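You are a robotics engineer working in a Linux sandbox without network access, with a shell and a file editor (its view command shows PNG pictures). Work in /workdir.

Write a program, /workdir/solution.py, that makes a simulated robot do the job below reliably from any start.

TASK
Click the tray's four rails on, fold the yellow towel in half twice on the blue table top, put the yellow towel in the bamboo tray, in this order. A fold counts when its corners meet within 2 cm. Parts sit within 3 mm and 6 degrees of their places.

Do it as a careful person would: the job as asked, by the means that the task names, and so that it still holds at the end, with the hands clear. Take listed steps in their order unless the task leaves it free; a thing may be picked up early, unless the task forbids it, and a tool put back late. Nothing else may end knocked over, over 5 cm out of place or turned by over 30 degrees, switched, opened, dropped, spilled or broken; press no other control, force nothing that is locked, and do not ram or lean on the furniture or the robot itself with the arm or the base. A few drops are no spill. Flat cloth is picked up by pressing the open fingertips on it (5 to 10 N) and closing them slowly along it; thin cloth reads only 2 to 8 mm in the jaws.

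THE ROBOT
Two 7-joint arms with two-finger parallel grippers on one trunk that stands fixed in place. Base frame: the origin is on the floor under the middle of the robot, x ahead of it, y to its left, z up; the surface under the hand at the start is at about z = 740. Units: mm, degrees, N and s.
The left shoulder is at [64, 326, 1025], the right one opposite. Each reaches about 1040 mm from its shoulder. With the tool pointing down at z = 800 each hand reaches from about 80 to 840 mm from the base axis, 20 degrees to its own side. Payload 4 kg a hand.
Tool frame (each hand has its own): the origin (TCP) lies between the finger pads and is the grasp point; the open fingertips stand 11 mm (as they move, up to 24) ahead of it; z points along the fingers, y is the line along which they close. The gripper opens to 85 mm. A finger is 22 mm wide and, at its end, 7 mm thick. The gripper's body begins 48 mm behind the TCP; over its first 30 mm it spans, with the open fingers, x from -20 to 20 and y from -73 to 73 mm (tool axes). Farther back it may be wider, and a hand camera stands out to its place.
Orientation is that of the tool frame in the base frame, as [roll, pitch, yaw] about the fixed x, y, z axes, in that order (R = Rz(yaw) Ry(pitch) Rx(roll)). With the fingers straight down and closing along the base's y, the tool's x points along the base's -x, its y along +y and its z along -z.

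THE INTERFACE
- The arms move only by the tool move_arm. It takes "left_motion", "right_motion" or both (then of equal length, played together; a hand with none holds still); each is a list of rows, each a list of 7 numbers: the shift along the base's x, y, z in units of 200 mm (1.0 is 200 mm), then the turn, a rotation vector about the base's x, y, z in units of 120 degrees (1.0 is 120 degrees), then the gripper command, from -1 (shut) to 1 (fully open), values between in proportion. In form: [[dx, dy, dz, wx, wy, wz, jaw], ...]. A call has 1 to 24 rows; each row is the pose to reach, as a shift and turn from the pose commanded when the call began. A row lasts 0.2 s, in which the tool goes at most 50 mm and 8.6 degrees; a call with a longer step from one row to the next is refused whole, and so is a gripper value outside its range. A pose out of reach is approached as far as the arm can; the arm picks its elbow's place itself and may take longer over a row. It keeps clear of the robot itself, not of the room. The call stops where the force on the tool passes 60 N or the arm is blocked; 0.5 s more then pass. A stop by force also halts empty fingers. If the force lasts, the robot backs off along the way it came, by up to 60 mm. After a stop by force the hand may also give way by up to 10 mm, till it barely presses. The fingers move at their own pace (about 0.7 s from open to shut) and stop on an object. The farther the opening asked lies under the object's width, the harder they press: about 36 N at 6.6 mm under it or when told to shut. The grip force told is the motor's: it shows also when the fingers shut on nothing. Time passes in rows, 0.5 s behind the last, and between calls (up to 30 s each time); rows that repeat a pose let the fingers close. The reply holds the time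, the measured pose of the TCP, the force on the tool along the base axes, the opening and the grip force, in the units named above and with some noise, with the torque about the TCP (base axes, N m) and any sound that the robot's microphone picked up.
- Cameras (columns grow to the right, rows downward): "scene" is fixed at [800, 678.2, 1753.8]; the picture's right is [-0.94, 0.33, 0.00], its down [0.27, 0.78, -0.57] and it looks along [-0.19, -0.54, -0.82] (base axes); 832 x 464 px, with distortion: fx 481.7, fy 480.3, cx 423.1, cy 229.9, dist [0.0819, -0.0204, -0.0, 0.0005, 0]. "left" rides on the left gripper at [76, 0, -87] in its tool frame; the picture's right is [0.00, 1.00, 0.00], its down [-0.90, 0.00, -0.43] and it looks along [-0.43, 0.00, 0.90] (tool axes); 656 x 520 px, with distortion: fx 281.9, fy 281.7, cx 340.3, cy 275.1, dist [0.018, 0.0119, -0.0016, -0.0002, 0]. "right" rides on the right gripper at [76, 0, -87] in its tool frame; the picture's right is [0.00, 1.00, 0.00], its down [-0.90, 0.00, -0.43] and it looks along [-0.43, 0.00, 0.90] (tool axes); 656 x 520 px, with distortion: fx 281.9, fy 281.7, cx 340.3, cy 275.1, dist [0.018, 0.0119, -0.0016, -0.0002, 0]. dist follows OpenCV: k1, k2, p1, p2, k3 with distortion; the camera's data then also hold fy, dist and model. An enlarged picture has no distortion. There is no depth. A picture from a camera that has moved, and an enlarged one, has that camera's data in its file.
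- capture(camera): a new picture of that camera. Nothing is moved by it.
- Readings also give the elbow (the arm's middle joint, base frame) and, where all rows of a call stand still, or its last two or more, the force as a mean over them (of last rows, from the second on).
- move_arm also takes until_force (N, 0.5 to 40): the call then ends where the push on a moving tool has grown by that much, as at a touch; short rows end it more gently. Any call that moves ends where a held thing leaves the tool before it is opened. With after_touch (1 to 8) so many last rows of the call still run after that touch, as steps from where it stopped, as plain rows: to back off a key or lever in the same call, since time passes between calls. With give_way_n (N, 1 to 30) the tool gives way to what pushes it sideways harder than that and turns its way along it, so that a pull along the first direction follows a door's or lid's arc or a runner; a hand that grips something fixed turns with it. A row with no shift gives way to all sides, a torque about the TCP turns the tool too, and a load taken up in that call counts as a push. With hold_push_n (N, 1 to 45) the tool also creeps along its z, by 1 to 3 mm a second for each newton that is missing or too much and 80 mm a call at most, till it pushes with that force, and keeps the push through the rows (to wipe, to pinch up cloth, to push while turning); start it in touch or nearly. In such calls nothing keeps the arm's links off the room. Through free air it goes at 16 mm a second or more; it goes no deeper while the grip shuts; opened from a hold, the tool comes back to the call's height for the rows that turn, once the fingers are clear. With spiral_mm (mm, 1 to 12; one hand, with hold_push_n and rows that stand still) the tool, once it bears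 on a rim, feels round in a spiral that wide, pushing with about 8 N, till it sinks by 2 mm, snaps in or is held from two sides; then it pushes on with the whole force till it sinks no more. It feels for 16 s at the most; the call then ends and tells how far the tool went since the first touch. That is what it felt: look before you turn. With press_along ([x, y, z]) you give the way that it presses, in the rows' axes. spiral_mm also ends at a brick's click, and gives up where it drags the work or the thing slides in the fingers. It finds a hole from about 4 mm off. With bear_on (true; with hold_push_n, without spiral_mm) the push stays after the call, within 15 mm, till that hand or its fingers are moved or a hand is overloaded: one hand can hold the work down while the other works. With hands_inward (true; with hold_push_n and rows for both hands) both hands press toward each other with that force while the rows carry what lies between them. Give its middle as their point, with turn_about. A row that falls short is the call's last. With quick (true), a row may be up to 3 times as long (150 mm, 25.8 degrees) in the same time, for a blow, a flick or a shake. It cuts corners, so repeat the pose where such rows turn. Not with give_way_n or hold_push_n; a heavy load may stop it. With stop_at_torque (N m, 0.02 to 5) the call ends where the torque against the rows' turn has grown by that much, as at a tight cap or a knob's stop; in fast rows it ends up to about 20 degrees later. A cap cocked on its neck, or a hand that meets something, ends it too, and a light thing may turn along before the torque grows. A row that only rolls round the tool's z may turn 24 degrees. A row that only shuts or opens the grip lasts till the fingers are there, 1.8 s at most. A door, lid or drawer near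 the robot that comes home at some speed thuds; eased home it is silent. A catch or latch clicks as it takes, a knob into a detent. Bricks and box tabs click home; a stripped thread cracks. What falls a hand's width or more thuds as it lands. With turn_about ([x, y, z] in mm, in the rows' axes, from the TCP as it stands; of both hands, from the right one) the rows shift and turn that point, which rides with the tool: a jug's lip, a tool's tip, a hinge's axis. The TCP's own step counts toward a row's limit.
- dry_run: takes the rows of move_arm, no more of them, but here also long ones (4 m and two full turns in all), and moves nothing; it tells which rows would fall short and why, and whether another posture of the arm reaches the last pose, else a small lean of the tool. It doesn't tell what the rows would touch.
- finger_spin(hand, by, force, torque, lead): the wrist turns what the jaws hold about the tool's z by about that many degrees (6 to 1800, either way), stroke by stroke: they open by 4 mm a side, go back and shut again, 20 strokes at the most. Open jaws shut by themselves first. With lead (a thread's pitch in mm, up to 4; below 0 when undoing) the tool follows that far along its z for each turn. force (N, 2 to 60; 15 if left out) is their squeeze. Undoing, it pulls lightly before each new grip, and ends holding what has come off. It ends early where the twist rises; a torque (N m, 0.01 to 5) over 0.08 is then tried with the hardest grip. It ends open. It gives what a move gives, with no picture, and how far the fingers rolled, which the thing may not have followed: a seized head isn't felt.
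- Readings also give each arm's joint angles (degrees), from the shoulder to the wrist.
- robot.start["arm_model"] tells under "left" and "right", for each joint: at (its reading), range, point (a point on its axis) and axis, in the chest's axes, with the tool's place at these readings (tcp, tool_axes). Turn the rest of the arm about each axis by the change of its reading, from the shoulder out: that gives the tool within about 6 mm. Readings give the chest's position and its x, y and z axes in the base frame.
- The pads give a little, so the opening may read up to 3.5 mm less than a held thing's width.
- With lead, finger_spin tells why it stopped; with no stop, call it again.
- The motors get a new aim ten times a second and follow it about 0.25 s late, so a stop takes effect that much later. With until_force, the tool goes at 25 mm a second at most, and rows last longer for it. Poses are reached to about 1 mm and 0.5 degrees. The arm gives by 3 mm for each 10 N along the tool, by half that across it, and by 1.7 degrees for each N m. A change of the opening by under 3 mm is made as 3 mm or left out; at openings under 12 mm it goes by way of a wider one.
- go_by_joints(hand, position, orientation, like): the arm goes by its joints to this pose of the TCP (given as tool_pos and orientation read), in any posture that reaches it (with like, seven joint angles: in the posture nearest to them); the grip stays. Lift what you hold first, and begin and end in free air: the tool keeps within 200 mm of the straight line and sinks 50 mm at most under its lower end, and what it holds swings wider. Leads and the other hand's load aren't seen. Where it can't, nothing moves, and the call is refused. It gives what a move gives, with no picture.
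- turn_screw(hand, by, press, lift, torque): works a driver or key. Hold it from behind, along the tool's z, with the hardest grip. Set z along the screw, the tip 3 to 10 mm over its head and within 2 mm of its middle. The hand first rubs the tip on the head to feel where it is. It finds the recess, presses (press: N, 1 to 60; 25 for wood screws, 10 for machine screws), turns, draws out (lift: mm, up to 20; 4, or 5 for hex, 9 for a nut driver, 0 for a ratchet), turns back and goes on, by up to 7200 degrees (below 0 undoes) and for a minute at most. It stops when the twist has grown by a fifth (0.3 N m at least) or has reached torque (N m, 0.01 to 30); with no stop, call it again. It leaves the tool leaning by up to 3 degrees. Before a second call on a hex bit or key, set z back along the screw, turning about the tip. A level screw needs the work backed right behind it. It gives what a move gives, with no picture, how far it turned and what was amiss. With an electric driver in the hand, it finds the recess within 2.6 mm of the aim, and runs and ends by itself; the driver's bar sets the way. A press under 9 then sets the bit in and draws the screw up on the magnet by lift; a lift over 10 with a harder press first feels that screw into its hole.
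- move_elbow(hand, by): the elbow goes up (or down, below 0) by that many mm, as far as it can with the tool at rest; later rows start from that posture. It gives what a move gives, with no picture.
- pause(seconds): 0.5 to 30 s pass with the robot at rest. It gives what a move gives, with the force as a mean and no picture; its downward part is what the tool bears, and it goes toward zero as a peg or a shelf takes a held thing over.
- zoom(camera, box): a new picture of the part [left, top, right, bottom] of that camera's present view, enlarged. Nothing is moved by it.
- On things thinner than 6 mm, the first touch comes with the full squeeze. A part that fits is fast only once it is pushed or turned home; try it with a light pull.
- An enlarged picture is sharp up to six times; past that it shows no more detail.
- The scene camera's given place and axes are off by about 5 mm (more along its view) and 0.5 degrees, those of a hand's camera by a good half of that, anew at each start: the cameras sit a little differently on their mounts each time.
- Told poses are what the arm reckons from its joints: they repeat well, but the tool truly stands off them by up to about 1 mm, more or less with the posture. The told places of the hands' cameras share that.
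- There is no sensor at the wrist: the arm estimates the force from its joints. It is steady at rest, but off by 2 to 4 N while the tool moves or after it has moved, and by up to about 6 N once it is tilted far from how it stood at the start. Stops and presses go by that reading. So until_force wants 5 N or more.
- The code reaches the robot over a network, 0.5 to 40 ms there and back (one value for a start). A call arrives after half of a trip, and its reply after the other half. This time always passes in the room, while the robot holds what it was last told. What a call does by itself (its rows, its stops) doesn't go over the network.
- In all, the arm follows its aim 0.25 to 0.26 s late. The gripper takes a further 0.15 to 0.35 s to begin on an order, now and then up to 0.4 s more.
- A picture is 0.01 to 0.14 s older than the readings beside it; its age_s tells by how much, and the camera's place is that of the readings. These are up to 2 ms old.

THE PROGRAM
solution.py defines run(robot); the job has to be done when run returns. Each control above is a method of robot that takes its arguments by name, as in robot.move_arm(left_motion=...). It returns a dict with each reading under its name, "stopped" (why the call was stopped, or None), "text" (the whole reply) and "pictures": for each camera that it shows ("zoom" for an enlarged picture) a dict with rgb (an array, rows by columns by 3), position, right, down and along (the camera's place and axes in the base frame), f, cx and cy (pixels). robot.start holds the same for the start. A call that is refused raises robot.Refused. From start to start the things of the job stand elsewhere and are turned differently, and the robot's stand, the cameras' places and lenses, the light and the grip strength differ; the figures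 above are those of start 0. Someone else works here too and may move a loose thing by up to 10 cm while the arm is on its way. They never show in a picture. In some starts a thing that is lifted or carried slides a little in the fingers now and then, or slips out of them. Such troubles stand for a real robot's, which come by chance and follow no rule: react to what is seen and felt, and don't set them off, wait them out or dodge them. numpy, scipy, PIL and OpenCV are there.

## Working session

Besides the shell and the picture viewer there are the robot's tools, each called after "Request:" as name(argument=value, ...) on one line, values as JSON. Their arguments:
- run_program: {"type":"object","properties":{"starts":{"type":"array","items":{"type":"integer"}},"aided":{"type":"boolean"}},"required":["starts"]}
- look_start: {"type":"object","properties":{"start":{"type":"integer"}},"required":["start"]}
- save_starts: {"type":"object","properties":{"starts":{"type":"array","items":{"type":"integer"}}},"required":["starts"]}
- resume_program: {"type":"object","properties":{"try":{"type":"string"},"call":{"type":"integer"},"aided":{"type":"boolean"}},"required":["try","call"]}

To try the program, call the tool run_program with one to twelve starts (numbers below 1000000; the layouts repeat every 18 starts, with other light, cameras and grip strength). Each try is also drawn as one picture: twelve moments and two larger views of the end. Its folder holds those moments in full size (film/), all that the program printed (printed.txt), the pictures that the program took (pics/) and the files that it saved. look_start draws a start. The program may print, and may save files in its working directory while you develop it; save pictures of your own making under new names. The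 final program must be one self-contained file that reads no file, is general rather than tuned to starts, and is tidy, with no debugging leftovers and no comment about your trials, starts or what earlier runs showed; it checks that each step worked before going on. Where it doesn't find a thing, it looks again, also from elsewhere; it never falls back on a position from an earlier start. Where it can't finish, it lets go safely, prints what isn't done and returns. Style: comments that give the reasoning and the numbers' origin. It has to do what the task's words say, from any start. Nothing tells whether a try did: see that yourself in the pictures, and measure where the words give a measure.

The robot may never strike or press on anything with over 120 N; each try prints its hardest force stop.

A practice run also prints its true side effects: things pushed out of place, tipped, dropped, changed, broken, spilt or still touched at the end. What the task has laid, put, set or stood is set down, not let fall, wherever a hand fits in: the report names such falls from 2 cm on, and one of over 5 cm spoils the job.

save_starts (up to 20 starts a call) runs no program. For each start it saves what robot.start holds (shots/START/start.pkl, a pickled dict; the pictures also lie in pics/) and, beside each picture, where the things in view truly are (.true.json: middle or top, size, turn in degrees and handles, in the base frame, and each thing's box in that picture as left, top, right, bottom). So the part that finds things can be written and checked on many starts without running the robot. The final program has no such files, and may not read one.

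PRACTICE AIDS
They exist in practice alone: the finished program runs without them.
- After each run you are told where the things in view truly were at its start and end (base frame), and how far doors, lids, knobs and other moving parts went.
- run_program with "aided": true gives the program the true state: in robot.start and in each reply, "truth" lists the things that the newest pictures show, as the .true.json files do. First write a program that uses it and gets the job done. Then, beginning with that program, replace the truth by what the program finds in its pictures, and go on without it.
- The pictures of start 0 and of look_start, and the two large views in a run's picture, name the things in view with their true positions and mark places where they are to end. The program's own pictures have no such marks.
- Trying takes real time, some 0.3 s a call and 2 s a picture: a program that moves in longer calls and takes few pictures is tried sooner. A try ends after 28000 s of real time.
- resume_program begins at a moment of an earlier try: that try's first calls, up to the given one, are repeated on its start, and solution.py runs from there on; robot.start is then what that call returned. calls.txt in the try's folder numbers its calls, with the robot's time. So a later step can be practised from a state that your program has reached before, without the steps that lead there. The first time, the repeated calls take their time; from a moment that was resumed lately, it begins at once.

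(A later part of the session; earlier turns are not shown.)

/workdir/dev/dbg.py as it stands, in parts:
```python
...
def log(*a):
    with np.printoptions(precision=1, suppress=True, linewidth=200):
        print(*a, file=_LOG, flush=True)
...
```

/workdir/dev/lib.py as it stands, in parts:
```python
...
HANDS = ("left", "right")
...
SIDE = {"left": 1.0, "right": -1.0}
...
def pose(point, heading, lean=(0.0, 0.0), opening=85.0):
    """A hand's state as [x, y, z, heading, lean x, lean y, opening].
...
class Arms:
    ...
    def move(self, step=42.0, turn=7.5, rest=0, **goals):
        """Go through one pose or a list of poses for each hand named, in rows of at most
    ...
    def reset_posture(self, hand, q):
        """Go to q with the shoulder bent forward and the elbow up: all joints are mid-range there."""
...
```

```bash
cd /workdir && cat dev/e5.py dev/e8.py dev/e17.py dev/ld.py dev/ortho.py dev/mont.py
```

```text
def brief(A,h):
    r=A.reply
    log('  ',h,A.q[h],'w',A.width(h),'F',A.force(h),r['stopped'],{k:v for k,v in r.items() if 'sound' in k or 'heard' in k or 'feel' in k or 'reach' in k or 'felt' in k})
def run(robot):
    A = Arms(robot)
    T = truth(robot.start,'bamboo')[0]; tray=np.array([*T['centre'][:2],T['yaw']-90]); c=tray[:2]
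    V=[]
    for hd in (150,30,-90):
        A.move(right=pose(at(c,960),hd))
        V.append(View(robot.capture(camera='right')['pictures']['right'],opening=85))
    tray,mount,s=fit_tray(V,tray,mount=np.zeros(6)); log(tray,mount,s)
    rails=[([460,184],-9,LONG,1),([459,405],127+180,LONG,3),([584,247],-49+90,SHORT,0),([704,421],152+90,SHORT,2)]
    errs=[(0,0),(0,1.5),(1.5,0),(2,2)]
    for (c,n,L,k),err in zip(rails,errs):
        n=way(n); a=-across(n); g=np.array(c)-7*n-37*a
        hd=heading_near('left',g,angle(a),180); flip=abs(wrap(hd-angle(a)))>90
        A.move(left=pose(at(g,900),hd,opening=36),right=pose([480,-200,1000],0,(0,45),36))
        robot.capture(camera='left')
        A.move(left=pose(at(g,766),hd,opening=36)); A.grip('left',0); brief(A,'left')
        A.move(left=pose(at(g,880),hd,opening=0))
        H=np.array([480,20,900.]); hh=-180 if flip else 0
        zl=np.array([0,-1,-1])/2**.5; zr=np.array([0,1,-1])/2**.5
        A.move(left=pose(H-18.5*zl-[37,0,0],hh,(0,-45),0)); brief(A,'left')
        G=H-12*zr+[8,0,0]
        A.move(right=pose(G-70*zr,0,(0,45),36)); brief(A,'right')
        r=robot.capture(camera='right'); log([ (t['centre'],t['yaw'],t['tilt']) for t in truth(r,'rail')])
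        A.move(right=pose(G,0,(0,45),36),step=20); brief(A,'right')
        A.grip('right',0); brief(A,'right'); brief(A,'left')
        A.grip('left',36)
        A.move(left=changed(A.q['left'],shift=-100*zl)); brief(A,'right')
        m,out,_=slot(tray,k)
        hd=heading_near('right',m,angle(across(out)),180)
        A.move(right=pose(at(m+8*way(hd)-25*out,900),hd,opening=0),left=pose([450,250,950],0,opening=36))
        r=robot.capture(camera='right'); log([ (t['centre'],t['yaw'],t['tilt']) for t in truth(r,'rail')], m); brief(A,'right')
        p=m+(8+err[0])*way(hd)+err[1]*out
        A.move(right=pose(at(p,814),hd,opening=0)); brief(A,'right')
        A.move(right=pose(at(p,813),hd,opening=0)); brief(A,'right')
        robot.capture(camera='right')
        A.move(right=pose(at(p,790),hd,opening=0),step=2,until_force=8); brief(A,'right')
        q=A.q['right'].copy()
        A.move(right=q,rest=8,hold_push_n=30); brief(A,'right'); log(A.reply['text'].split('chest')[0][-200:], A.reply['text'].split('chest')[-1])
        A.grip('right',36)
        A.move(right=pose(at(p,900),hd,opening=36))
        r=robot.capture(camera='right'); log([ (t['centre'],t['yaw'],t['tilt']) for t in truth(r,'rail')])
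def run(robot):
    A = Arms(robot); A.q['right'][3]=0; A.q['left'][3]=0
    A.move(left=pose([400,480,1020],0))
    C=np.array([511,85.])
    pinch(A,'right',C+38*way(97),97,55); hr=97
    A.move(right=[reaching('right',[540,250,1000],hr,opening=0),reaching('right',[560,400,1250],hr,opening=0)],step=30); brief(A,'right'); c=tw(robot,'hang')
    A.move(right=reaching('right',[560,-30,900],hr,opening=0),step=20); brief(A,'right')
    A.move(left=pose([540,330,950],0)); c=tw(robot,'trail','left')
    t=tip_of(A.q['right']); i=np.argmax(np.linalg.norm(c-t,axis=1)); d=unit((t-c[i])[:2]); g=c[i,:2]+38*d
    hl=heading_near('left',g,angle(d),180)
    pinch(A,'left',g,hl,55); robot.capture(camera='left')
    gap=420; log(dist(t,at(g,740)))
    path(A,[both(A,[560,170],90,gap,1030,hl,hr,10)],step=25); c=tw(robot,'diag')
    path(A,[both(A,[720,170],90,gap,1010,hl,hr,10),both(A,[420,170],90,gap,755,hl,hr,10)],step=20); c=tw(robot,'laid')
    A.grip('right',45); A.move(right=changed(A.q['right'],shift=(0,0,100)))
    c=top(A,robot,'right',[560,50],1000)
    j=[k for k in ((i+1)%4,(i+3)%4)]; j=min(j,key=lambda k:c[k,1])
    e=unit((c[i]-c[j])[:2]); n=across(e)*np.sign(across(e)@(c[(i+2)%4]-c[j])[:2]); g=c[j,:2]+22*e+26*n
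    hr=heading_near('right',g,angle(e),180); log(g,e,n,hr)
    pinch(A,'right',g,hr,50); robot.capture(camera='right')
    gap=345; hr2=hr+wrap(90-angle(e))
    path(A,[both(A,[540,170],100,gap,900,hl,hr,10),both(A,[480,170],90,gap,1070,hl,hr2,10)],step=25); c=tw(robot,'edge')
    path(A,[both(A,[400,170],90,gap,1040,hl,hr2,10),both(A,[720,170],90,gap,755,hl,hr2,10)],step=20); c=tw(robot,'laid')
    A.move(left=changed(A.q['left'],opening=45),right=changed(A.q['right'],opening=45))
    A.move(left=changed(A.q['left'],shift=(0,0,100)),right=changed(A.q['right'],shift=(0,0,100)))
    A.move(right=pose([450,-280,1020],0))
    c=top(A,robot,'left',[580,170])
def run(robot):
    A = Arms(robot); A.q['right'][3]=0; A.q['left'][3]=0
    r=robot.capture(camera='scene'); S=View(r['pictures']['scene'])
    span=64; gap=165; mid=np.array([566,95.])
    P=lambda z,w:pair(mid,90,gap,z,opening=w,lean=(4,0))
    A.move(**P(860,span)); A.move(**P(755,span))
    A.move(left=A.q['left'],right=A.q['right'],rest=6,hold_push_n=7)
    A.move(**{h:[changed(A.q[h],opening=w) for w in np.linspace(span-4,0,13)] for h in HANDS},rest=2,hold_push_n=7); brief(A,'left','shut'); brief(A,'right','shut')
    tw(robot,'pinched','left')
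    path(A,[pair(mid+[50,0],90,gap,930)],step=15); tw(robot,'hang','left'); zoom_at(robot,S,[620,95,860],170)
    T=np.array([611,-247.]); d=way(133)
    Q=lambda s,z,l=0: pair(T+s*d,43,gap,z,lean=-l*d)
    path(A,[Q(-60,940)],step=20); tw(robot,'over')
    path(A,[Q(-72,748+122),Q(33,758,10)],step=15); tw(robot,'in','left')
    A.move(**{h:[changed(A.q[h],opening=w,shift=at(d,0)*(w-A.width(h))/2) for w in np.linspace(14,54,8)] for h in HANDS},rest=2); tw(robot,'opened','left')
    A.move(**{h:changed(A.q[h],shift=(0,0,100)) for h in HANDS})
    A.move(left=pose([450,250,1000],0))
    c=top(A,robot,'right',T,950)
import sys; sys.path.insert(0,'/workdir/dev')
from off import *
for _f in ('lib','tray','rails','towel'):
    if os.path.exists(f'/workdir/dev/{_f}.py'): exec(compile(open(f'/workdir/dev/{_f}.py').read(),_f,'exec'))
def truths(s):
    T={}
    for c in ('scene','left','right'):
        for t in json.load(open(f'/workdir/shots/{s}/pics/000_{c}.true.json'))['things']:
            T[(t['name'],tuple(t.get('centre',t.get('top'))))]=t
    return list(T.values())
import sys
exec(open('/workdir/dev/ld.py').read())
def ortho(png,c=(540,180),half=(230,300),cell=0.6,z=742):
    v=View(loadpic(png)); g=grid(np.array(c,float),180,half,z,cell)[:, :]
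    return v.sample(g)
if __name__=='__main__':
    c=(float(sys.argv[1]),float(sys.argv[2]))
    show('o',[ortho(p,c,cell=0.6 if len(sys.argv)<6 else 0.9) for p in sys.argv[3:]],2)
import sys,cv2,numpy as np,os
# usage: mont.py out cols width files...
out=sys.argv[1]; cols=int(sys.argv[2]); W=int(sys.argv[3]); fs=sys.argv[4:]
ims=[]
for f in fs:
    im=cv2.imread(f); h=int(im.shape[0]*W/im.shape[1]); im=cv2.resize(im,(W,h),interpolation=cv2.INTER_AREA if W<im.shape[1] else cv2.INTER_CUBIC)
    cv2.putText(im,os.path.basename(f)[:-4],(4,14),0,0.45,(0,0,255),1); ims.append(im)
rows=[]
for i in range(0,len(ims),cols):
    r=ims[i:i+cols]; H=max(x.shape[0] for x in r)
    r=[np.pad(x,((0,H-x.shape[0]),(0,0),(0,0))) for x in r]+[np.zeros((H,W,3),np.uint8)]*(cols-len(r))
    rows.append(np.hstack(r))
cv2.imwrite(out,np.vstack(rows))
```

View /workdir/start0/pics/000_scene.png

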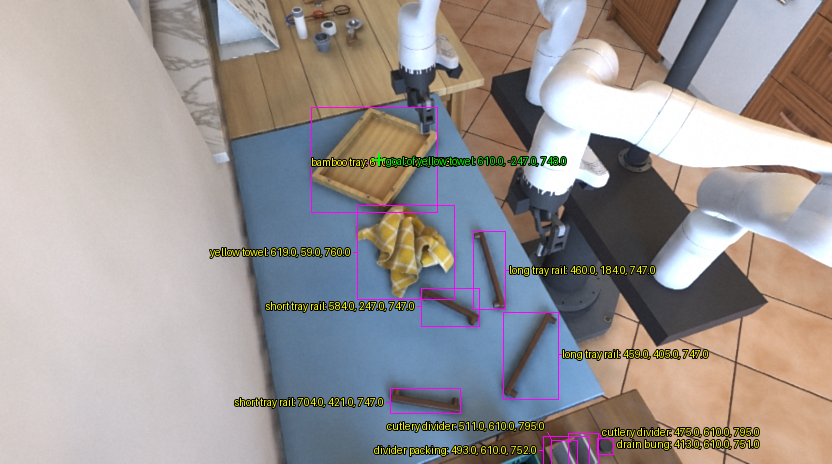

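```bash
cd /workdir && cat dev/off.py && ls runs/021_start0 runs/021_start0/pics runs/022_start0/pics && cat runs/021_start0/log.txt && cat dev/e15.py dev/e16.py && python3 -c "
import json
for t in json.load(open('shots/0/pics/000_scene.true.json'))['things']: print(t)
"
```

```text
import json,glob,os,sys,pickle
import cv2,numpy as np
np.set_printoptions(precision=1,suppress=True,linewidth=200)
def loadpic(png):
    d=json.load(open(png[:-4]+'.json')); d['rgb']=cv2.imread(png)[...,::-1].copy(); return d
def show(name,ims,cols=3):
    ims=[(im if im.ndim==3 else np.dstack([im]*3)) for im in ims]
    ims=[(im*255 if im.dtype==bool else im).astype(np.uint8) for im in ims]
    H=max(i.shape[0] for i in ims); W=max(i.shape[1] for i in ims)
    ims=[np.pad(i,((0,H-i.shape[0]),(0,W-i.shape[1]),(0,0))) for i in ims]
    cols=min(cols,len(ims))
    ims+= [np.zeros((H,W,3),np.uint8)]*(-len(ims)%cols)
    cv2.imwrite('/workdir/pics/'+name+'.png',np.vstack([np.hstack(ims[i:i+cols]) for i in range(0,len(ims),cols)])[...,::-1])
runs/021_start0:
calls.txt
film
film.png
log.txt
pics
printed.txt
solution.py

runs/021_start0/pics:
270_left.json
270_left.png
271_scene.json
271_scene.png
276_scene.json
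276_scene.png
277_left.json
277_left.png
279_scene.json
279_scene.png
281_scene.json
281_scene.png
282_left.json
282_left.png
284_scene.json
284_scene.png
285_left.json
285_left.png
291_left.json
291_left.png
298_right.json
298_right.png
300_scene.json
300_scene.png
301_zoom.json
301_zoom.png
302_right.json
302_right.png
304_scene.json
304_scene.png
306_scene.json
306_scene.png
307_right.json
307_right.png
311_right.json
311_right.png

runs/022_start0/pics:
294_left.json
294_left.png
295_scene.json
295_scene.png
300_left.json
300_left.png
302_left.json
302_left.png
303_zoom.json
303_zoom.png
307_scene.json
307_scene.png
309_left.json
309_left.png
311_left.json
311_left.png
315_right.json
315_right.png
   shut left [708.8 111.7 766.7   1.7   0.2   0.    0. ] w 4.0 F [-1.6 -0.4  7.4]  {}
   shut right [548.7 109.7 766.4   1.4  -0.    0.2   0. ] w 6.8 F [ 0.6 -0.4  7.1]  {}
pinched corners [[742.0, -20.0, 748.0], [750.0, 7.0, 741.0], [744.0, 238.0, 741.0], [729.0, 193.0, 741.0]] sides [214.  29. 231.  47.] open 0.39 top 776.0
    left [705.3 112.2 905.    1.6   1.4  -0.5   0. ] w 4.0 F [-1.8  0.8 -2.1]  {}
    right [544.4 105.5 904.7   1.4  -0.2  -0.    0. ] w 5.0 F [ 1.2  0.1 -0.2]  {}
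hang corners [[725.0, 69.0, 750.0], [737.0, 86.0, 779.0], [743.0, 135.0, 758.0], [742.0, 111.0, 787.0]] sides [58. 36. 54. 38.] open 0.13 top 915.0
    left [735.3 171.  899.8  89.4   2.2  -0.2   0. ] w 4.0 F [-1.1 -1.1 -1.8]  {}
    right [729.4   8.6 899.   90.2  10.9   5.6   0. ] w 5.0 F [-0.6 -0.9 -0.2]  {}
hang2 corners [[745.0, 185.0, 741.0], [747.0, 199.0, 771.0], [737.0, 208.0, 752.0], [755.0, 208.0, 780.0]] sides [46. 33. 23. 33.] open 0.08 top 909.0
    left [574.7 170.9 772.2  90.4  35.    0.    0. ] w 4.0 F [ 2.9 -0.2  1.9]  {}
    right [575.7   7.6 773.5  90.   34.8   0.1   0. ] w 5.0 F [-0.6  1.7 -0.2]  {}
down corners [[730.0, 184.0, 749.0], [699.0, 201.0, 752.0], [710.0, 205.0, 741.0], [693.0, 212.0, 759.0]] sides [47. 35. 16. 26.] open 0.24 top 779.0
top corners [[731.0, 182.0, 748.0], [701.0, 198.0, 752.0], [711.0, 203.0, 741.0], [694.0, 209.0, 759.0]] sides [47. 34. 16. 25.] open 0.27 top 770.0
   shut right [586.8  91.1 766.7  89.9   3.7   0.1   0. ] w 8.6 F [-0.1  0.3  5.7]  {}
pinched corners [[703.0, 188.0, 747.0], [669.0, 201.0, 754.0], [680.0, 208.0, 741.0], [661.0, 210.0, 760.0]] sides [49. 37. 18. 27.] open 0.23 top 777.0
    right [628.8  86.8 947.7  89.9   5.8   4.7   0. ] w 8.3 F [ 0.4 -1.8 -1.8]  {}
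hang corners [[651.0, 154.0, 797.0], [639.0, 150.0, 829.0], [632.0, 138.0, 784.0], [624.0, 154.0, 800.0]] sides [27. 34. 47. 24.] open 0.11 top 959.0
over corners [[622.0, -171.0, 827.0], [616.0, -164.0, 861.0], [599.0, -160.0, 817.0], [616.0, -148.0, 833.0]] sides [25. 35. 47. 26.] open 0.1 top 995.0
in corners [[646.0, -176.0, 749.0], [673.0, -204.0, 749.0], [633.0, -153.0, 751.0], [649.0, -175.0, 749.0]] sides [ 3. 39. 65. 27.] open 0.19 top 800.0
top corners [[646.0, -175.0, 749.0], [674.0, -204.0, 750.0], [635.0, -148.0, 749.0], [649.0, -174.0, 749.0]] sides [ 3. 40. 68. 30.] open 0.2 top 800.0
def run(robot):
    A = Arms(robot); A.q['right'][3]=0; A.q['left'][3]=0; flip=dict(left=0,right=0)
    r=robot.capture(camera='scene'); S=View(r['pictures']['scene'])
    c=tw(robot,'start'); L,R=c[2,:2],c[1,:2]+[10,0]; n=across(unit(L-R)); y=130
    mid,dirn,gap=grab(A,L,R,n,flip)
    P=lambda x,z:pair([x,y],90,gap,z,flip)
    path(A,[pair(mid+n*100,dirn,gap,900,flip),pair([540,y],(dirn+90)/2,gap,1140,flip),P(480,1190)],step=25)
    gap=taut(A)-2
    path(A,[P(390,1160),P(810,755)],step=20); tw(robot,'laid')
    A.move(**{h:changed(A.q[h],opening=40) for h in HANDS})
    A.move(**{h:changed(A.q[h],shift=(0,0,120)) for h in HANDS})
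    A.move(right=pose([450,-280,1020],0))
    c=top(A,robot,'left',[660,y],1070)
    e=unit((c[3]-c[0])[:2]); n=-across(e)
    cfold(A,robot,S,c[3,:2]-22*e+229*n,c[0,:2]+22*e+229*n,50,458,760,100)
def run(robot):
    A = Arms(robot); A.q['right'][3]=0; A.q['left'][3]=0
    r=robot.capture(camera='scene'); S=View(r['pictures']['scene'])
    c=cfold(A,robot,S,np.array([708,112.]),np.array([546,108.]),80,312,720,90)
    A.move(left=pose([450,400,1020],0))
    h='right'; xc=720-156+8
    gpinch(A,h,[xc+52,90],[-1,0],72,pin=0,tilt=3,hd=90); tw(robot,'pinched',h)
    A.move(right=reaching(h,[xc+60,90,930],90,opening=0),step=15); brief(A,h); c=tw(robot,'hang'); zoom_at(robot,S,[xc+60,90,860],170); robot.capture(camera=h)
    T=np.array([611,-247.]); d=way(133)
    Q=lambda s,z,l=0: reaching(h,at(T+s*d,z),43,l*d,opening=0)
    A.move(right=Q(70,960),step=25); tw(robot,'over')
    A.move(right=[Q(75,748+135),Q(-60,765,15)],step=15); tw(robot,'in'); robot.capture(camera=h)
    A.grip(h,40); A.move(right=changed(A.q[h],shift=(0,0,100)))
    c=top(A,robot,h,T,950)
{'name': 'bamboo tray', 'centre': [610.0, -247.0, 758.0], 'size': [226.0, 300.0, 36.0], 'yaw': 133.0, 'tilt': 0, 'foot_top_z': [740.0, 776.0], 'box': [311, 107, 437, 212]}
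{'name': 'long tray rail', 'centre': [459.0, 405.0, 747.0], 'size': [15.0, 210.0, 26.0], 'yaw': 127.0, 'tilt': 90, 'foot_top_z': [740.0, 755.0], 'box': [503, 312, 558, 399]}
{'name': 'long tray rail', 'centre': [460.0, 184.0, 747.0], 'size': [15.0, 210.0, 26.0], 'yaw': -9.0, 'tilt': 90, 'foot_top_z': [740.0, 755.0], 'box': [473, 231, 505, 309]}
{'name': 'short tray rail', 'centre': [704.0, 421.0, 747.0], 'size': [140.0, 15.0, 26.0], 'yaw': 152.0, 'tilt': 90, 'foot_top_z': [740.0, 755.0], 'box': [390, 388, 460, 413]}
{'name': 'short tray rail', 'centre': [584.0, 247.0, 747.0], 'size': [140.0, 15.0, 26.0], 'yaw': -49.0, 'tilt': 90, 'foot_top_z': [740.0, 755.0], 'box': [421, 288, 479, 326]}
{'name': 'yellow towel', 'centre': [619.0, 59.0, 760.0], 'corners': [[533.0, 140.0, 744.0], [592.0, -45.0, 763.0], [728.0, -18.0, 745.0], [679.0, 187.0, 741.0]], 'top_z': 809.0, 'own_corners': [[558.0, 159.0, 741.0], [555.0, 16.0, 741.0], [733.0, -3.0, 741.0], [679.0, 187.0, 741.0]], 'lies_open': 0.22, 'box': [357, 205, 454, 299]}
{'name': 'blue table top', 'top': [670.0, 35.0, 740.0], 'size': [960.0, 615.0], 'yaw': 90.0}
{'name': 'bamboo tray', 'top': [610.0, -247.0, 748.0], 'size': [198.0, 272.0], 'yaw': -47.0}
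{'name': 'cutlery divider', 'centre': [475.0, 610.0, 795.0], 'size': [48.0, 4.0, 102.0], 'yaw': -90.0, 'tilt': 0, 'foot_top_z': [744.0, 846.0], 'box': [568, 433, 598, 469]}
{'name': 'cutlery divider', 'centre': [511.0, 610.0, 795.0], 'size': [48.0, 4.0, 102.0], 'yaw': -90.0, 'tilt': 0, 'foot_top_z': [744.0, 846.0], 'box': [551, 440, 577, 468]}
{'name': 'divider packing', 'centre': [493.0, 610.0, 752.0], 'size': [64.0, 60.0, 24.0], 'yaw': -90.0, 'tilt': 0, 'foot_top_z': [740.0, 764.0], 'box': [543, 436, 589, 468]}
{'name': 'drain bung', 'centre': [413.0, 610.0, 751.0], 'size': [24.0, 24.0, 22.0], 'yaw': -90.0, 'tilt': 0, 'foot_top_z': [740.0, 762.0], 'box': [597, 438, 613, 454]}
```

```bash
cd /workdir && python3 dev/mont.py pics/m.png 3 560 runs/021_start0/pics/{270_left,277_left,279_scene,282_left,284_scene,285_left,291_left,301_zoom,311_right}.png && python3 dev/mont.py pics/m2.png 3 560 runs/022_start0/pics/{294_left,300_left,302_left,303_zoom,309_left,311_left,315_right}.png
```

```text
(no output)
```

View /workdir/pics/m.png

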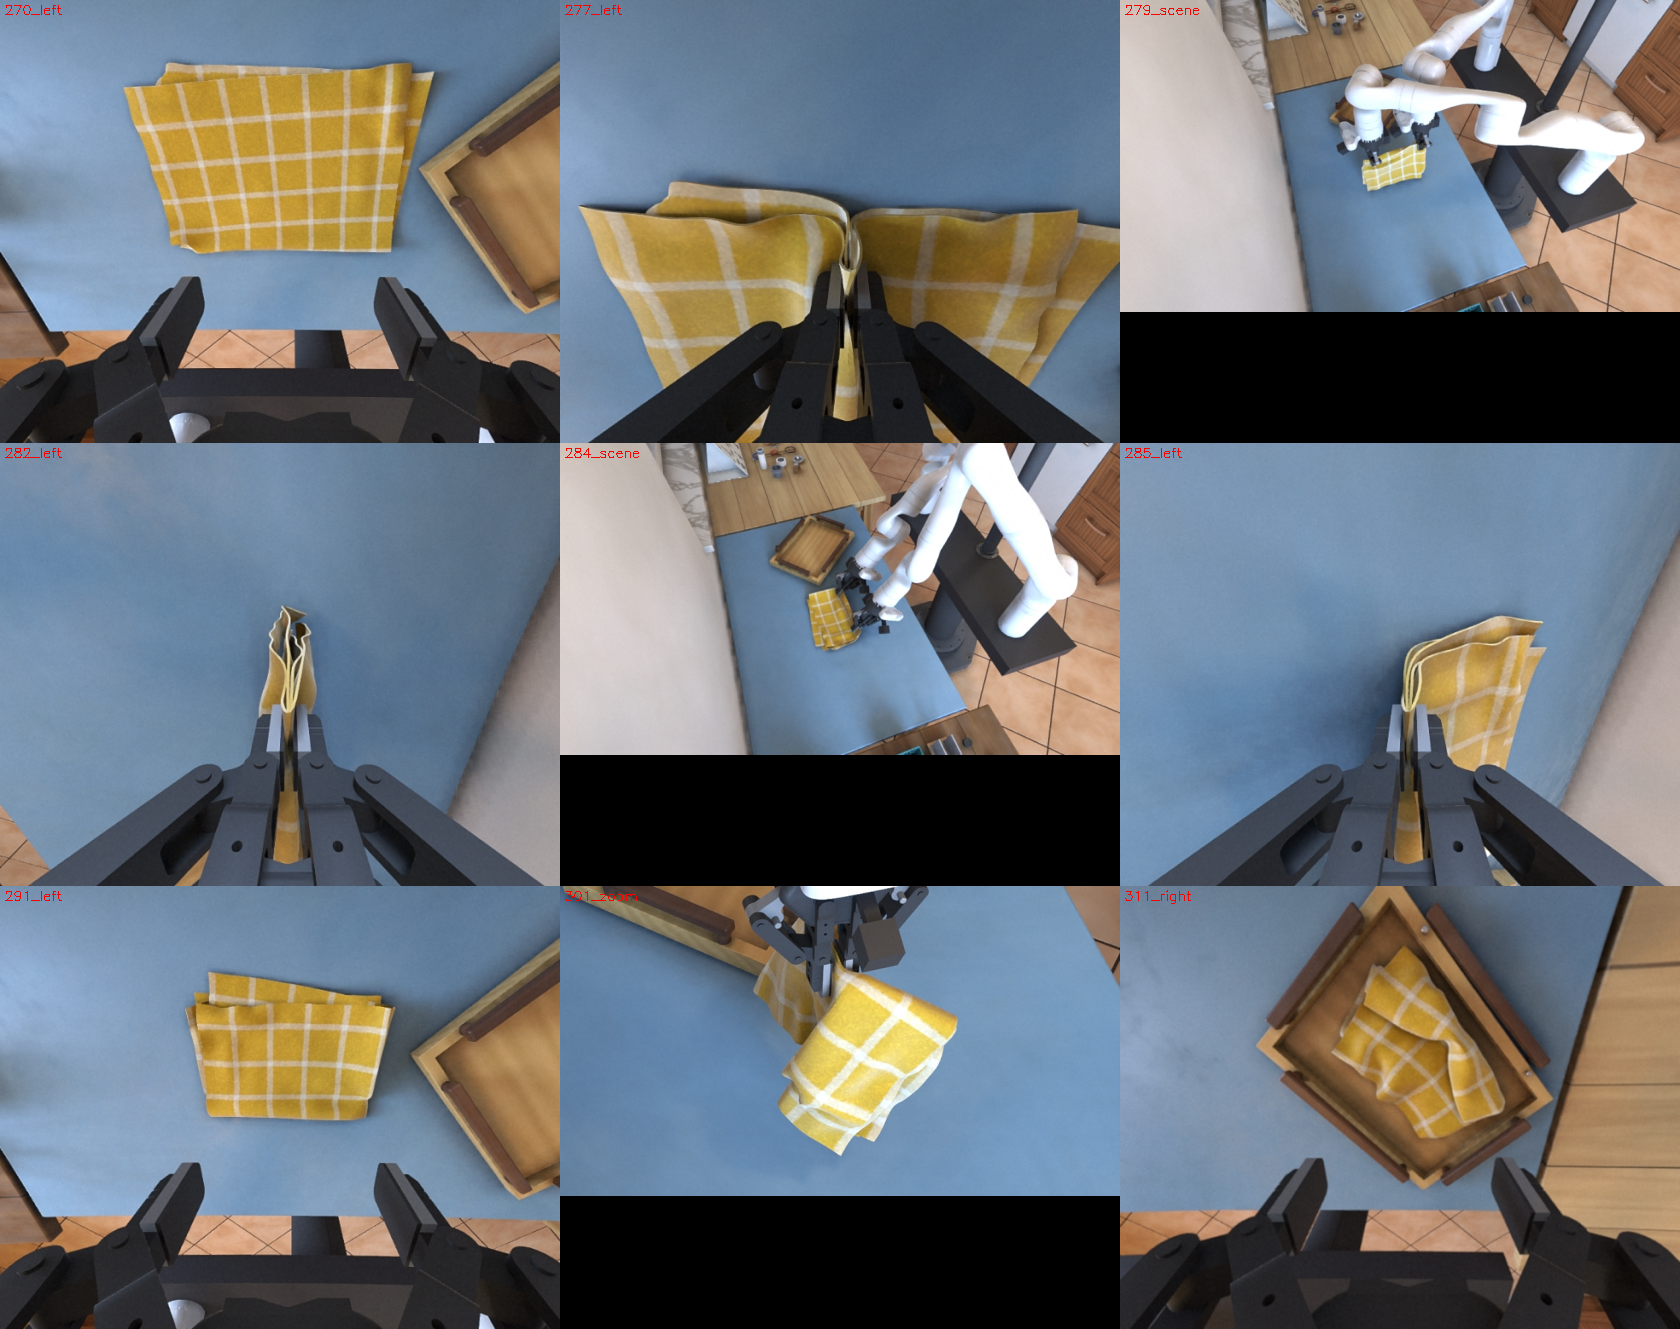

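View /workdir/pics/m2.png

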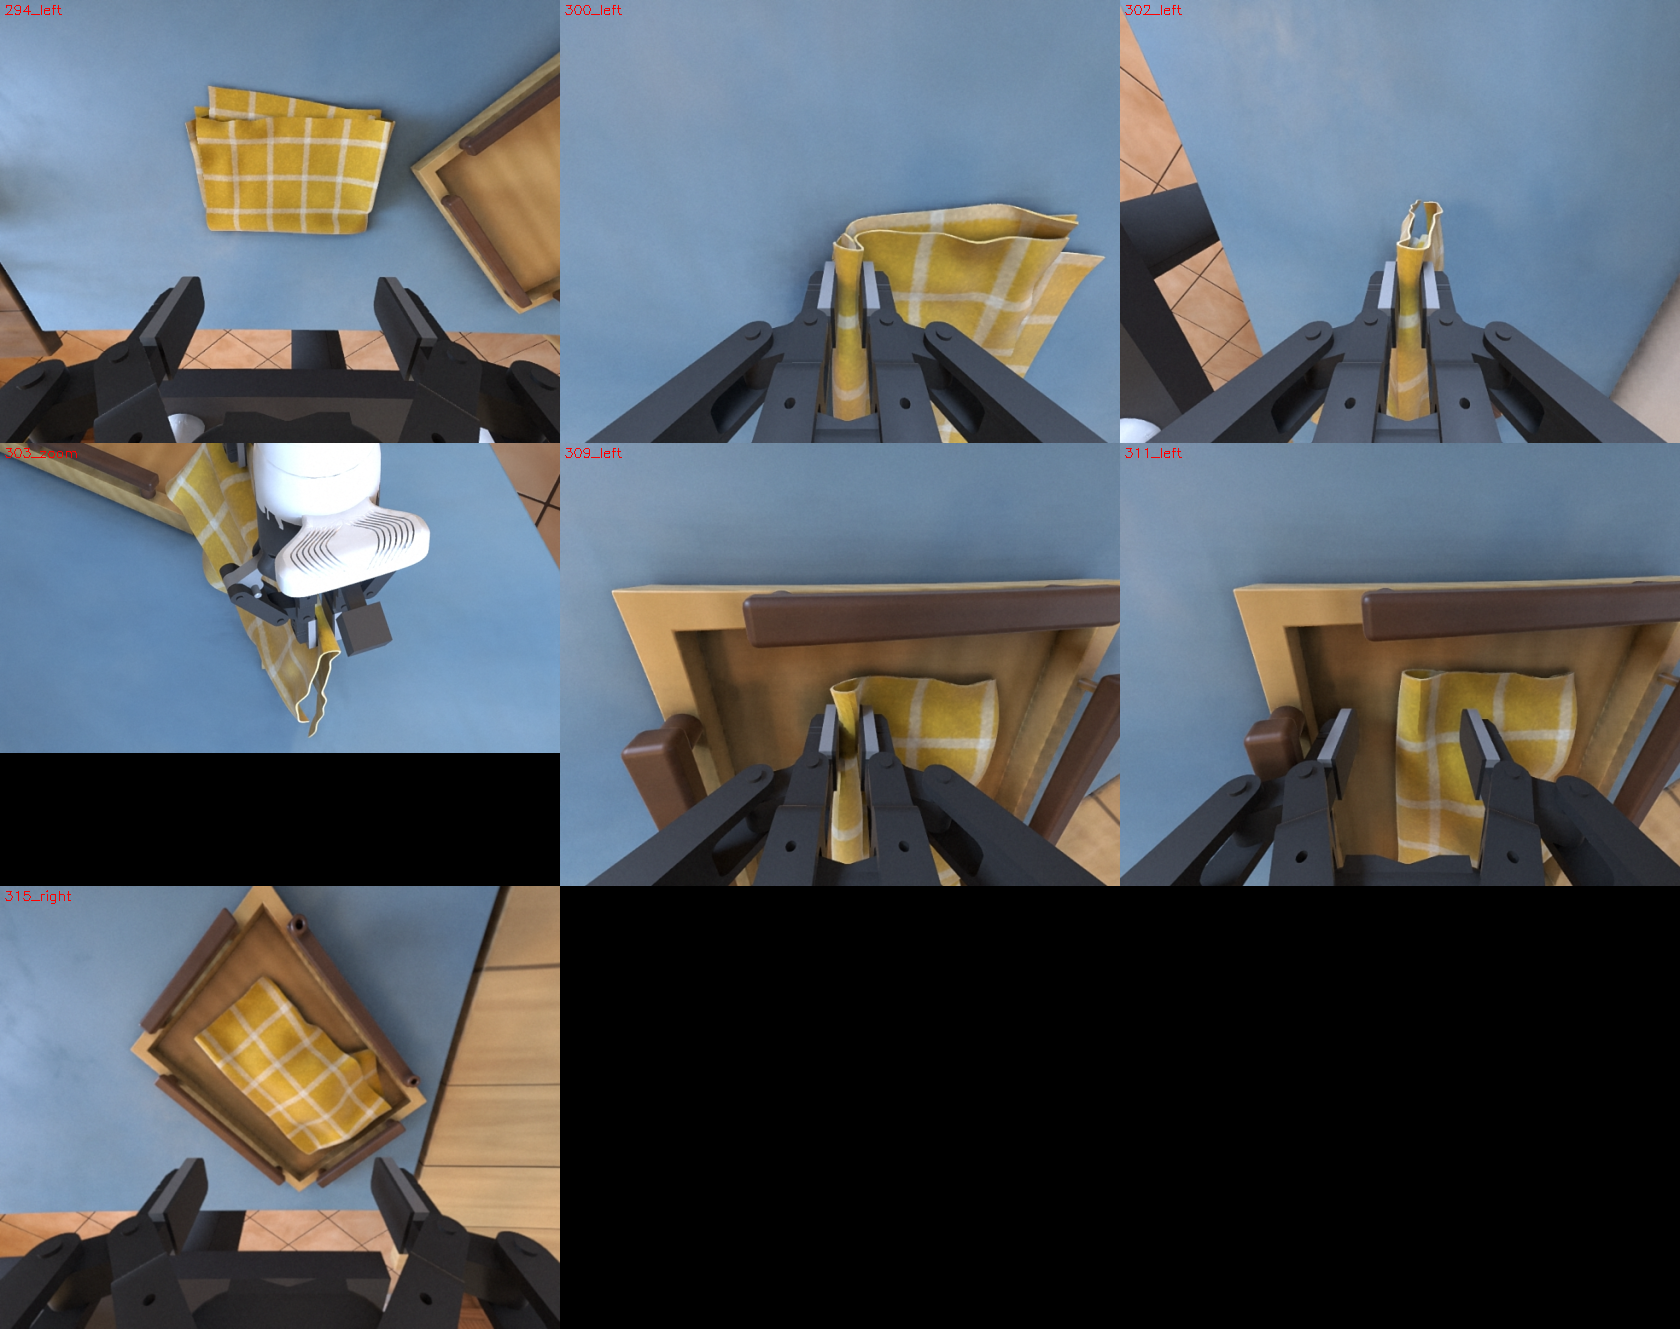

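```bash
cd /workdir && cat > dev/e18.py <<'E'
def run(robot):
    import os
    t0=_time.time(); log('begin',t0%10000,os.getcwd(),os.getpid(),os.cpu_count())
    A = Arms(robot)
    for h in HANDS: A.reset_posture(h,pose([450,280*SIDE[h],1050],0))
    log('reset',_time.time()%10000,A.reply['time_s'])
    for h in HANDS: robot.capture(camera=h)
    robot.capture(camera='scene')
    log('pics',_time.time()%10000)
    A.move(left=pose([520,280,1080],0),right=pose([520,-280,1080],0))
    for h in HANDS: robot.capture(camera=h)
    A.move(left=pose([380,520,1080],60),right=pose([380,-520,1080],-60))
    robot.capture(camera='scene')
    log('end',_time.time()%10000,A.reply['time_s'])
E
cat dev/lib.py dev/tray.py dev/dbg.py dev/ex.py dev/e18.py > solution.py
```

```text
(no output)
```

Request:
run_program(starts=[1,2,3,4,5,6], aided=true)

```text
start 1: the program ran to its end; ended at 21 s after 10 calls; force stops 0; side effects: none; picture: runs/023_start1/film.png
truly, at the start (base frame, mm): bamboo tray middle [571.0, -422.0, 758.0], turned -16.0 degrees; long tray rail middle [525.0, 433.0, 747.0], turned -75.0 degrees; long tray rail middle [463.0, 143.0, 747.0], turned 92.0 degrees; short tray rail middle [420.0, 289.0, 747.0], turned 59.0 degrees; short tray rail middle [595.0, 272.0, 747.0], turned 4.0 degrees; yellow towel middle [569.0, 9.0, 760.0], its own corners [[508.0, 109.0, 741.0], [505.0, -34.0, 741.0], [683.0, -53.0, 741.0], [629.0, 137.0, 741.0]], 22% lying open; blue table top top [621.0, -15.0, 740.0], turned 90.0 degrees; bamboo tray top [571.0, -422.0, 748.0], turned 164.0 degrees; cutlery divider middle [461.0, 560.0, 795.0], turned -90.0 degrees; cutlery holder middle [558.0, 560.0, 784.0], turned -90.0 degrees; cutlery divider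 middle [425.0, 560.0, 795.0], turned -90.0 degrees; divider packing middle [443.0, 560.0, 752.0], turned -90.0 degrees; drain bung middle [363.0, 560.0, 751.0], turned -90.0 degrees; glass prong middle [535.0, 645.0, 801.0], turned -90.0 degrees; glass prong middle [579.0, 645.0, 801.0], turned -90.0 degrees; glass prong middle [491.0, 645.0, 801.0], turned -90.0 degrees
truly, at the end (base frame, mm): bamboo tray middle [571.0, -422.0, 758.0], turned -16.0 degrees; long tray rail middle [525.0, 433.0, 747.0], turned -75.0 degrees; long tray rail middle [463.0, 143.0, 747.0], turned 92.0 degrees; short tray rail middle [420.0, 289.0, 747.0], turned 59.0 degrees; short tray rail middle [595.0, 272.0, 747.0], turned 4.0 degrees; yellow towel middle [569.0, 9.0, 760.0], its own corners [[508.0, 109.0, 741.0], [505.0, -34.0, 741.0], [683.0, -53.0, 741.0], [629.0, 137.0, 741.0]], 22% lying open; blue table top top [621.0, -15.0, 740.0], turned 90.0 degrees; bamboo tray top [571.0, -422.0, 748.0], turned 164.0 degrees; cutlery divider middle [425.0, 560.0, 795.0], turned -90.0 degrees; cutlery divider middle [461.0, 560.0, 795.0], turned -90.0 degrees; glass prong middle [447.0, 645.0, 801.0], turned -90.0 degrees; glass prong middle [491.0, 645.0, 801.0], turned -90.0 degrees; drain bung middle [363.0, 560.0, 751.0], turned -90.0 degrees; divider packing middle [443.0, 560.0, 752.0], turned -90.0 degrees; glass prong middle [535.0, 645.0, 801.0], turned -90.0 degrees; cutlery holder middle [558.0, 560.0, 784.0], turned -90.0 degrees

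start 2: the program ran to its end; ended at 21 s after 10 calls; force stops 0; side effects: none; picture: runs/023_start2/film.png
truly, at the start (base frame, mm): bamboo tray middle [657.0, -403.0, 758.0], turned -31.0 degrees; long tray rail middle [519.0, 318.0, 747.0], turned 91.0 degrees; long tray rail middle [629.0, 224.0, 753.0], turned -116.0 degrees; short tray rail middle [720.0, 97.0, 747.0], turned -152.0 degrees; short tray rail middle [451.0, -65.0, 747.0], turned -96.0 degrees; yellow towel middle [657.0, -98.0, 760.0], its own corners [[625.0, 14.0, 741.0], [577.0, -127.0, 749.0], [754.0, -172.0, 742.0], [769.0, -8.0, 751.0]], 21% lying open; bamboo tray top [657.0, -403.0, 748.0], turned 149.0 degrees; cutlery divider middle [475.0, 460.0, 795.0], turned -90.0 degrees; cutlery divider middle [511.0, 460.0, 795.0], turned -90.0 degrees; drain bung middle [413.0, 460.0, 751.0], turned -90.0 degrees
truly, at the end (base frame, mm): bamboo tray middle [657.0, -403.0, 758.0], turned -31.0 degrees; long tray rail middle [519.0, 318.0, 747.0], turned 91.0 degrees; long tray rail middle [629.0, 224.0, 753.0], turned -116.0 degrees; short tray rail middle [720.0, 97.0, 747.0], turned -152.0 degrees; short tray rail middle [451.0, -65.0, 747.0], turned -96.0 degrees; yellow towel middle [657.0, -98.0, 760.0], its own corners [[625.0, 14.0, 741.0], [577.0, -127.0, 749.0], [754.0, -172.0, 742.0], [769.0, -8.0, 751.0]], 21% lying open; blue table top top [670.0, -115.0, 740.0], turned 90.0 degrees; bamboo tray top [657.0, -403.0, 748.0], turned 149.0 degrees; glass prong middle [497.0, 545.0, 801.0], turned -90.0 degrees; cutlery divider middle [475.0, 460.0, 795.0], turned -90.0 degrees; cutlery divider middle [511.0, 460.0, 795.0], turned -90.0 degrees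; glass prong middle [541.0, 545.0, 801.0], turned -90.0 degrees; drain bung middle [413.0, 460.0, 751.0], turned -90.0 degrees; hoop rail middle [373.0, 634.0, 751.0], turned -91.0 degrees; glass prong middle [585.0, 545.0, 801.0], turned -90.0 degrees; divider packing middle [493.0, 460.0, 752.0], turned -90.0 degrees

start 3: the program ran to its end; ended at 20 s after 10 calls; force stops 0; side effects: none; picture: runs/023_start3/film.png
truly, at the start (base frame, mm): bamboo tray middle [583.0, -395.0, 758.0], turned -64.0 degrees; long tray rail middle [475.0, 307.0, 747.0], turned 85.0 degrees; long tray rail middle [472.0, 237.0, 747.0], turned 95.0 degrees; short tray rail middle [566.0, 83.0, 747.0], turned 173.0 degrees; short tray rail middle [612.0, 166.0, 747.0], turned -168.0 degrees; yellow towel middle [569.0, -91.0, 760.0], its own corners [[508.0, 9.0, 741.0], [505.0, -134.0, 741.0], [683.0, -153.0, 741.0], [629.0, 37.0, 741.0]], 22% lying open; blue table top top [621.0, -115.0, 740.0], turned 90.0 degrees; bamboo tray top [583.0, -395.0, 748.0], turned 116.0 degrees; cutlery divider middle [425.0, 460.0, 795.0], turned -90.0 degrees; cutlery divider middle [461.0, 460.0, 795.0], turned -90.0 degrees
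truly, at the end (base frame, mm): bamboo tray middle [583.0, -395.0, 758.0], turned -64.0 degrees; long tray rail middle [475.0, 307.0, 747.0], turned 85.0 degrees; long tray rail middle [472.0, 237.0, 747.0], turned 95.0 degrees; short tray rail middle [566.0, 83.0, 747.0], turned 173.0 degrees; short tray rail middle [612.0, 166.0, 747.0], turned -168.0 degrees; yellow towel middle [569.0, -91.0, 760.0], its own corners [[508.0, 9.0, 741.0], [505.0, -134.0, 741.0], [683.0, -153.0, 741.0], [629.0, 37.0, 741.0]], 22% lying open; blue table top top [621.0, -115.0, 740.0], turned 90.0 degrees; bamboo tray top [583.0, -395.0, 748.0], turned 116.0 degrees; glass prong middle [447.0, 545.0, 801.0], turned -90.0 degrees; cutlery divider middle [425.0, 460.0, 795.0], turned -90.0 degrees; cutlery divider middle [461.0, 460.0, 795.0], turned -90.0 degrees; glass prong middle [491.0, 545.0, 801.0], turned -90.0 degrees; glass prong middle [535.0, 545.0, 801.0], turned -90.0 degrees; drain bung middle [363.0, 460.0, 751.0], turned -90.0 degrees; divider packing middle [443.0, 460.0, 752.0], turned -90.0 degrees; glass prong middle [579.0, 545.0, 801.0], turned -90.0 degrees

start 4: the program ran to its end; ended at 21 s after 10 calls; force stops 0; side effects: none; picture: runs/023_start4/film.png
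truly, at the start (base frame, mm): bamboo tray middle [512.0, -312.0, 758.0], turned 3.0 degrees; long tray rail middle [482.0, 395.0, 747.0], turned 107.0 degrees; long tray rail middle [533.0, 244.0, 753.0], turned -112.0 degrees; short tray rail middle [371.0, 232.0, 747.0], turned 120.0 degrees; short tray rail middle [347.0, 37.0, 747.0], turned 144.0 degrees; yellow towel middle [583.0, -52.0, 760.0], its own corners [[569.0, 58.0, 741.0], [505.0, -73.0, 746.0], [659.0, -181.0, 741.0], [694.0, 24.0, 748.0]], 21% lying open; bamboo tray top [512.0, -312.0, 748.0], turned -177.0 degrees; cutlery divider middle [411.0, 510.0, 795.0], turned -90.0 degrees; cutlery holder middle [508.0, 510.0, 784.0], turned -90.0 degrees; cutlery divider middle [375.0, 510.0, 795.0], turned -90.0 degrees; divider packing middle [393.0, 510.0, 752.0], turned -90.0 degrees
truly, at the end (base frame, mm): bamboo tray middle [512.0, -312.0, 758.0], turned 3.0 degrees; long tray rail middle [482.0, 395.0, 747.0], turned 107.0 degrees; long tray rail middle [533.0, 244.0, 753.0], turned -112.0 degrees; short tray rail middle [371.0, 232.0, 747.0], turned 120.0 degrees; short tray rail middle [347.0, 37.0, 747.0], turned 144.0 degrees; yellow towel middle [583.0, -52.0, 760.0], its own corners [[569.0, 58.0, 741.0], [505.0, -73.0, 746.0], [659.0, -181.0, 741.0], [694.0, 24.0, 748.0]], 21% lying open; blue table top top [571.0, -65.0, 740.0], turned 90.0 degrees; bamboo tray top [512.0, -312.0, 748.0], turned -177.0 degrees; cutlery divider middle [375.0, 510.0, 795.0], turned -90.0 degrees; cutlery divider middle [411.0, 510.0, 795.0], turned -90.0 degrees; glass prong middle [397.0, 595.0, 801.0], turned -90.0 degrees; glass prong middle [441.0, 595.0, 801.0], turned -90.0 degrees; glass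 prong middle [485.0, 595.0, 801.0], turned -90.0 degrees; glass prong middle [529.0, 595.0, 801.0], turned -90.0 degrees; divider packing middle [393.0, 510.0, 752.0], turned -90.0 degrees; cutlery holder middle [508.0, 510.0, 784.0], turned -90.0 degrees

start 5: the program ran to its end; ended at 20 s after 10 calls; force stops 0; side effects: none; picture: runs/023_start5/film.png
truly, at the start (base frame, mm): bamboo tray middle [506.0, -350.0, 758.0], turned 103.0 degrees; long tray rail middle [622.0, 274.0, 747.0], turned 29.0 degrees; long tray rail middle [426.0, 283.0, 747.0], turned 95.0 degrees; short tray rail middle [355.0, 33.0, 747.0], turned 132.0 degrees; short tray rail middle [373.0, 180.0, 747.0], turned 45.0 degrees; yellow towel middle [532.0, -32.0, 758.0], its own corners [[454.0, 70.0, 741.0], [464.0, -67.0, 741.0], [639.0, -98.0, 744.0], [579.0, 85.0, 741.0]], 24% lying open; blue table top top [571.0, -65.0, 740.0], turned 90.0 degrees; bamboo tray top [506.0, -350.0, 748.0], turned -77.0 degrees
truly, at the end (base frame, mm): bamboo tray middle [506.0, -350.0, 758.0], turned 103.0 degrees; long tray rail middle [622.0, 274.0, 747.0], turned 29.0 degrees; long tray rail middle [426.0, 283.0, 747.0], turned 95.0 degrees; short tray rail middle [355.0, 33.0, 747.0], turned 132.0 degrees; short tray rail middle [373.0, 180.0, 747.0], turned 45.0 degrees; yellow towel middle [532.0, -32.0, 758.0], its own corners [[454.0, 70.0, 741.0], [464.0, -67.0, 741.0], [639.0, -98.0, 744.0], [579.0, 85.0, 741.0]], 24% lying open; blue table top top [571.0, -65.0, 740.0], turned 90.0 degrees; bamboo tray top [506.0, -350.0, 748.0], turned -77.0 degrees; cutlery divider middle [375.0, 510.0, 795.0], turned -90.0 degrees; cutlery divider middle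 [411.0, 510.0, 795.0], turned -90.0 degrees; glass prong middle [397.0, 595.0, 801.0], turned -90.0 degrees; glass prong middle [441.0, 595.0, 801.0], turned -90.0 degrees; glass prong middle [485.0, 595.0, 801.0], turned -90.0 degrees; glass prong middle [529.0, 595.0, 801.0], turned -90.0 degrees; divider packing middle [393.0, 510.0, 752.0], turned -90.0 degrees; cutlery holder middle [508.0, 510.0, 784.0], turned -90.0 degrees

start 6: the program ran to its end; ended at 21 s after 10 calls; force stops 0; side effects: none; picture: runs/023_start6/film.png
truly, at the start (base frame, mm): bamboo tray middle [626.0, -293.0, 758.0], turned -28.0 degrees; long tray rail middle [454.0, 408.0, 753.0], turned -92.0 degrees; long tray rail middle [520.0, 297.0, 753.0], turned -101.0 degrees; short tray rail middle [525.0, 213.0, 747.0], turned 7.0 degrees; short tray rail middle [437.0, 31.0, 747.0], turned -98.0 degrees; yellow towel middle [569.0, 9.0, 760.0], its own corners [[508.0, 109.0, 741.0], [505.0, -34.0, 741.0], [683.0, -53.0, 741.0], [629.0, 137.0, 741.0]], 22% lying open; blue table top top [620.0, -15.0, 740.0], turned 90.0 degrees; bamboo tray top [626.0, -293.0, 748.0], turned 152.0 degrees; cutlery divider middle [461.0, 560.0, 795.0], turned -90.0 degrees; cutlery divider middle [425.0, 560.0, 795.0], turned -90.0 degrees; cutlery holder middle [558.0, 560.0, 784.0], turned -90.0 degrees; divider packing middle [443.0, 560.0, 752.0], turned -90.0 degrees
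truly, at the end (base frame, mm): bamboo tray middle [626.0, -293.0, 758.0], turned -28.0 degrees; long tray rail middle [454.0, 408.0, 753.0], turned -92.0 degrees; long tray rail middle [520.0, 297.0, 753.0], turned -101.0 degrees; short tray rail middle [525.0, 213.0, 747.0], turned 7.0 degrees; short tray rail middle [437.0, 31.0, 747.0], turned -98.0 degrees; yellow towel middle [569.0, 9.0, 760.0], its own corners [[508.0, 109.0, 741.0], [505.0, -34.0, 741.0], [683.0, -53.0, 741.0], [629.0, 137.0, 741.0]], 22% lying open; blue table top top [620.0, -15.0, 740.0], turned 90.0 degrees; bamboo tray top [626.0, -293.0, 748.0], turned 152.0 degrees; cutlery divider middle [425.0, 560.0, 795.0], turned -90.0 degrees; cutlery divider middle [461.0, 560.0, 795.0], turned -90.0 degrees; glass prong middle [447.0, 645.0, 801.0], turned -90.0 degrees; glass prong middle [491.0, 645.0, 801.0], turned -90.0 degrees; drain bung middle [363.0, 560.0, 751.0], turned -90.0 degrees; divider packing middle [443.0, 560.0, 752.0], turned -90.0 degrees; glass prong middle [535.0, 645.0, 801.0], turned -90.0 degrees; cutlery holder middle [558.0, 560.0, 784.0], turned -90.0 degrees
```

```bash
cd /workdir; tail -n 5 runs/023_*/log.txt
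```

```text
==> runs/023_start1/log.txt <==
begin 5343.617337226868 /workdir/runs/023_start1 3003 2
reset 5358.39489531517 17.2
pics 5361.557763814926
end 5367.317195177078 20.8

==> runs/023_start2/log.txt <==
begin 5348.056788682938 /workdir/runs/023_start2 3019 2
reset 5364.15046787262 17.2
pics 5368.3874225616455
end 5373.902784824371 20.6

==> runs/023_start3/log.txt <==
begin 5349.998943805695 /workdir/runs/023_start3 3035 2
reset 5363.147855520248 16.8
pics 5366.280078411102
end 5371.805267572403 20.2

==> runs/023_start4/log.txt <==
begin 5349.8916709423065 /workdir/runs/023_start4 3031 2
reset 5362.967306137085 17.0
pics 5366.639511108398
end 5372.678776741028 20.5

==> runs/023_start5/log.txt <==
begin 5347.353054285049 /workdir/runs/023_start5 3011 2
reset 5360.663969516754 16.5
pics 5364.300660848618
end 5370.1276886463165 20.1

==> runs/023_start6/log.txt <==
begin 5342.533499956131 /workdir/runs/023_start6 2995 2
reset 5354.99752831459 16.4
pics 5358.575226306915
end 5364.856561899185 20.5
```

```bash
cd /workdir && ls runs/023_start1/pics && python3 dev/mont.py pics/m.png 4 450 $(for s in 1 2 3 4 5 6; do ls runs/023_start$s/pics/*left.png runs/023_start$s/pics/*right.png | sort | tail -n 4 ; done | head -n 24)
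```

```text
000_left.json
000_left.png
000_right.json
000_right.png
000_scene.json
000_scene.png
005_left.json
005_left.png
006_right.json
006_right.png
007_scene.json
007_scene.png
009_left.json
009_left.png
010_right.json
010_right.png
012_scene.json
012_scene.png
```

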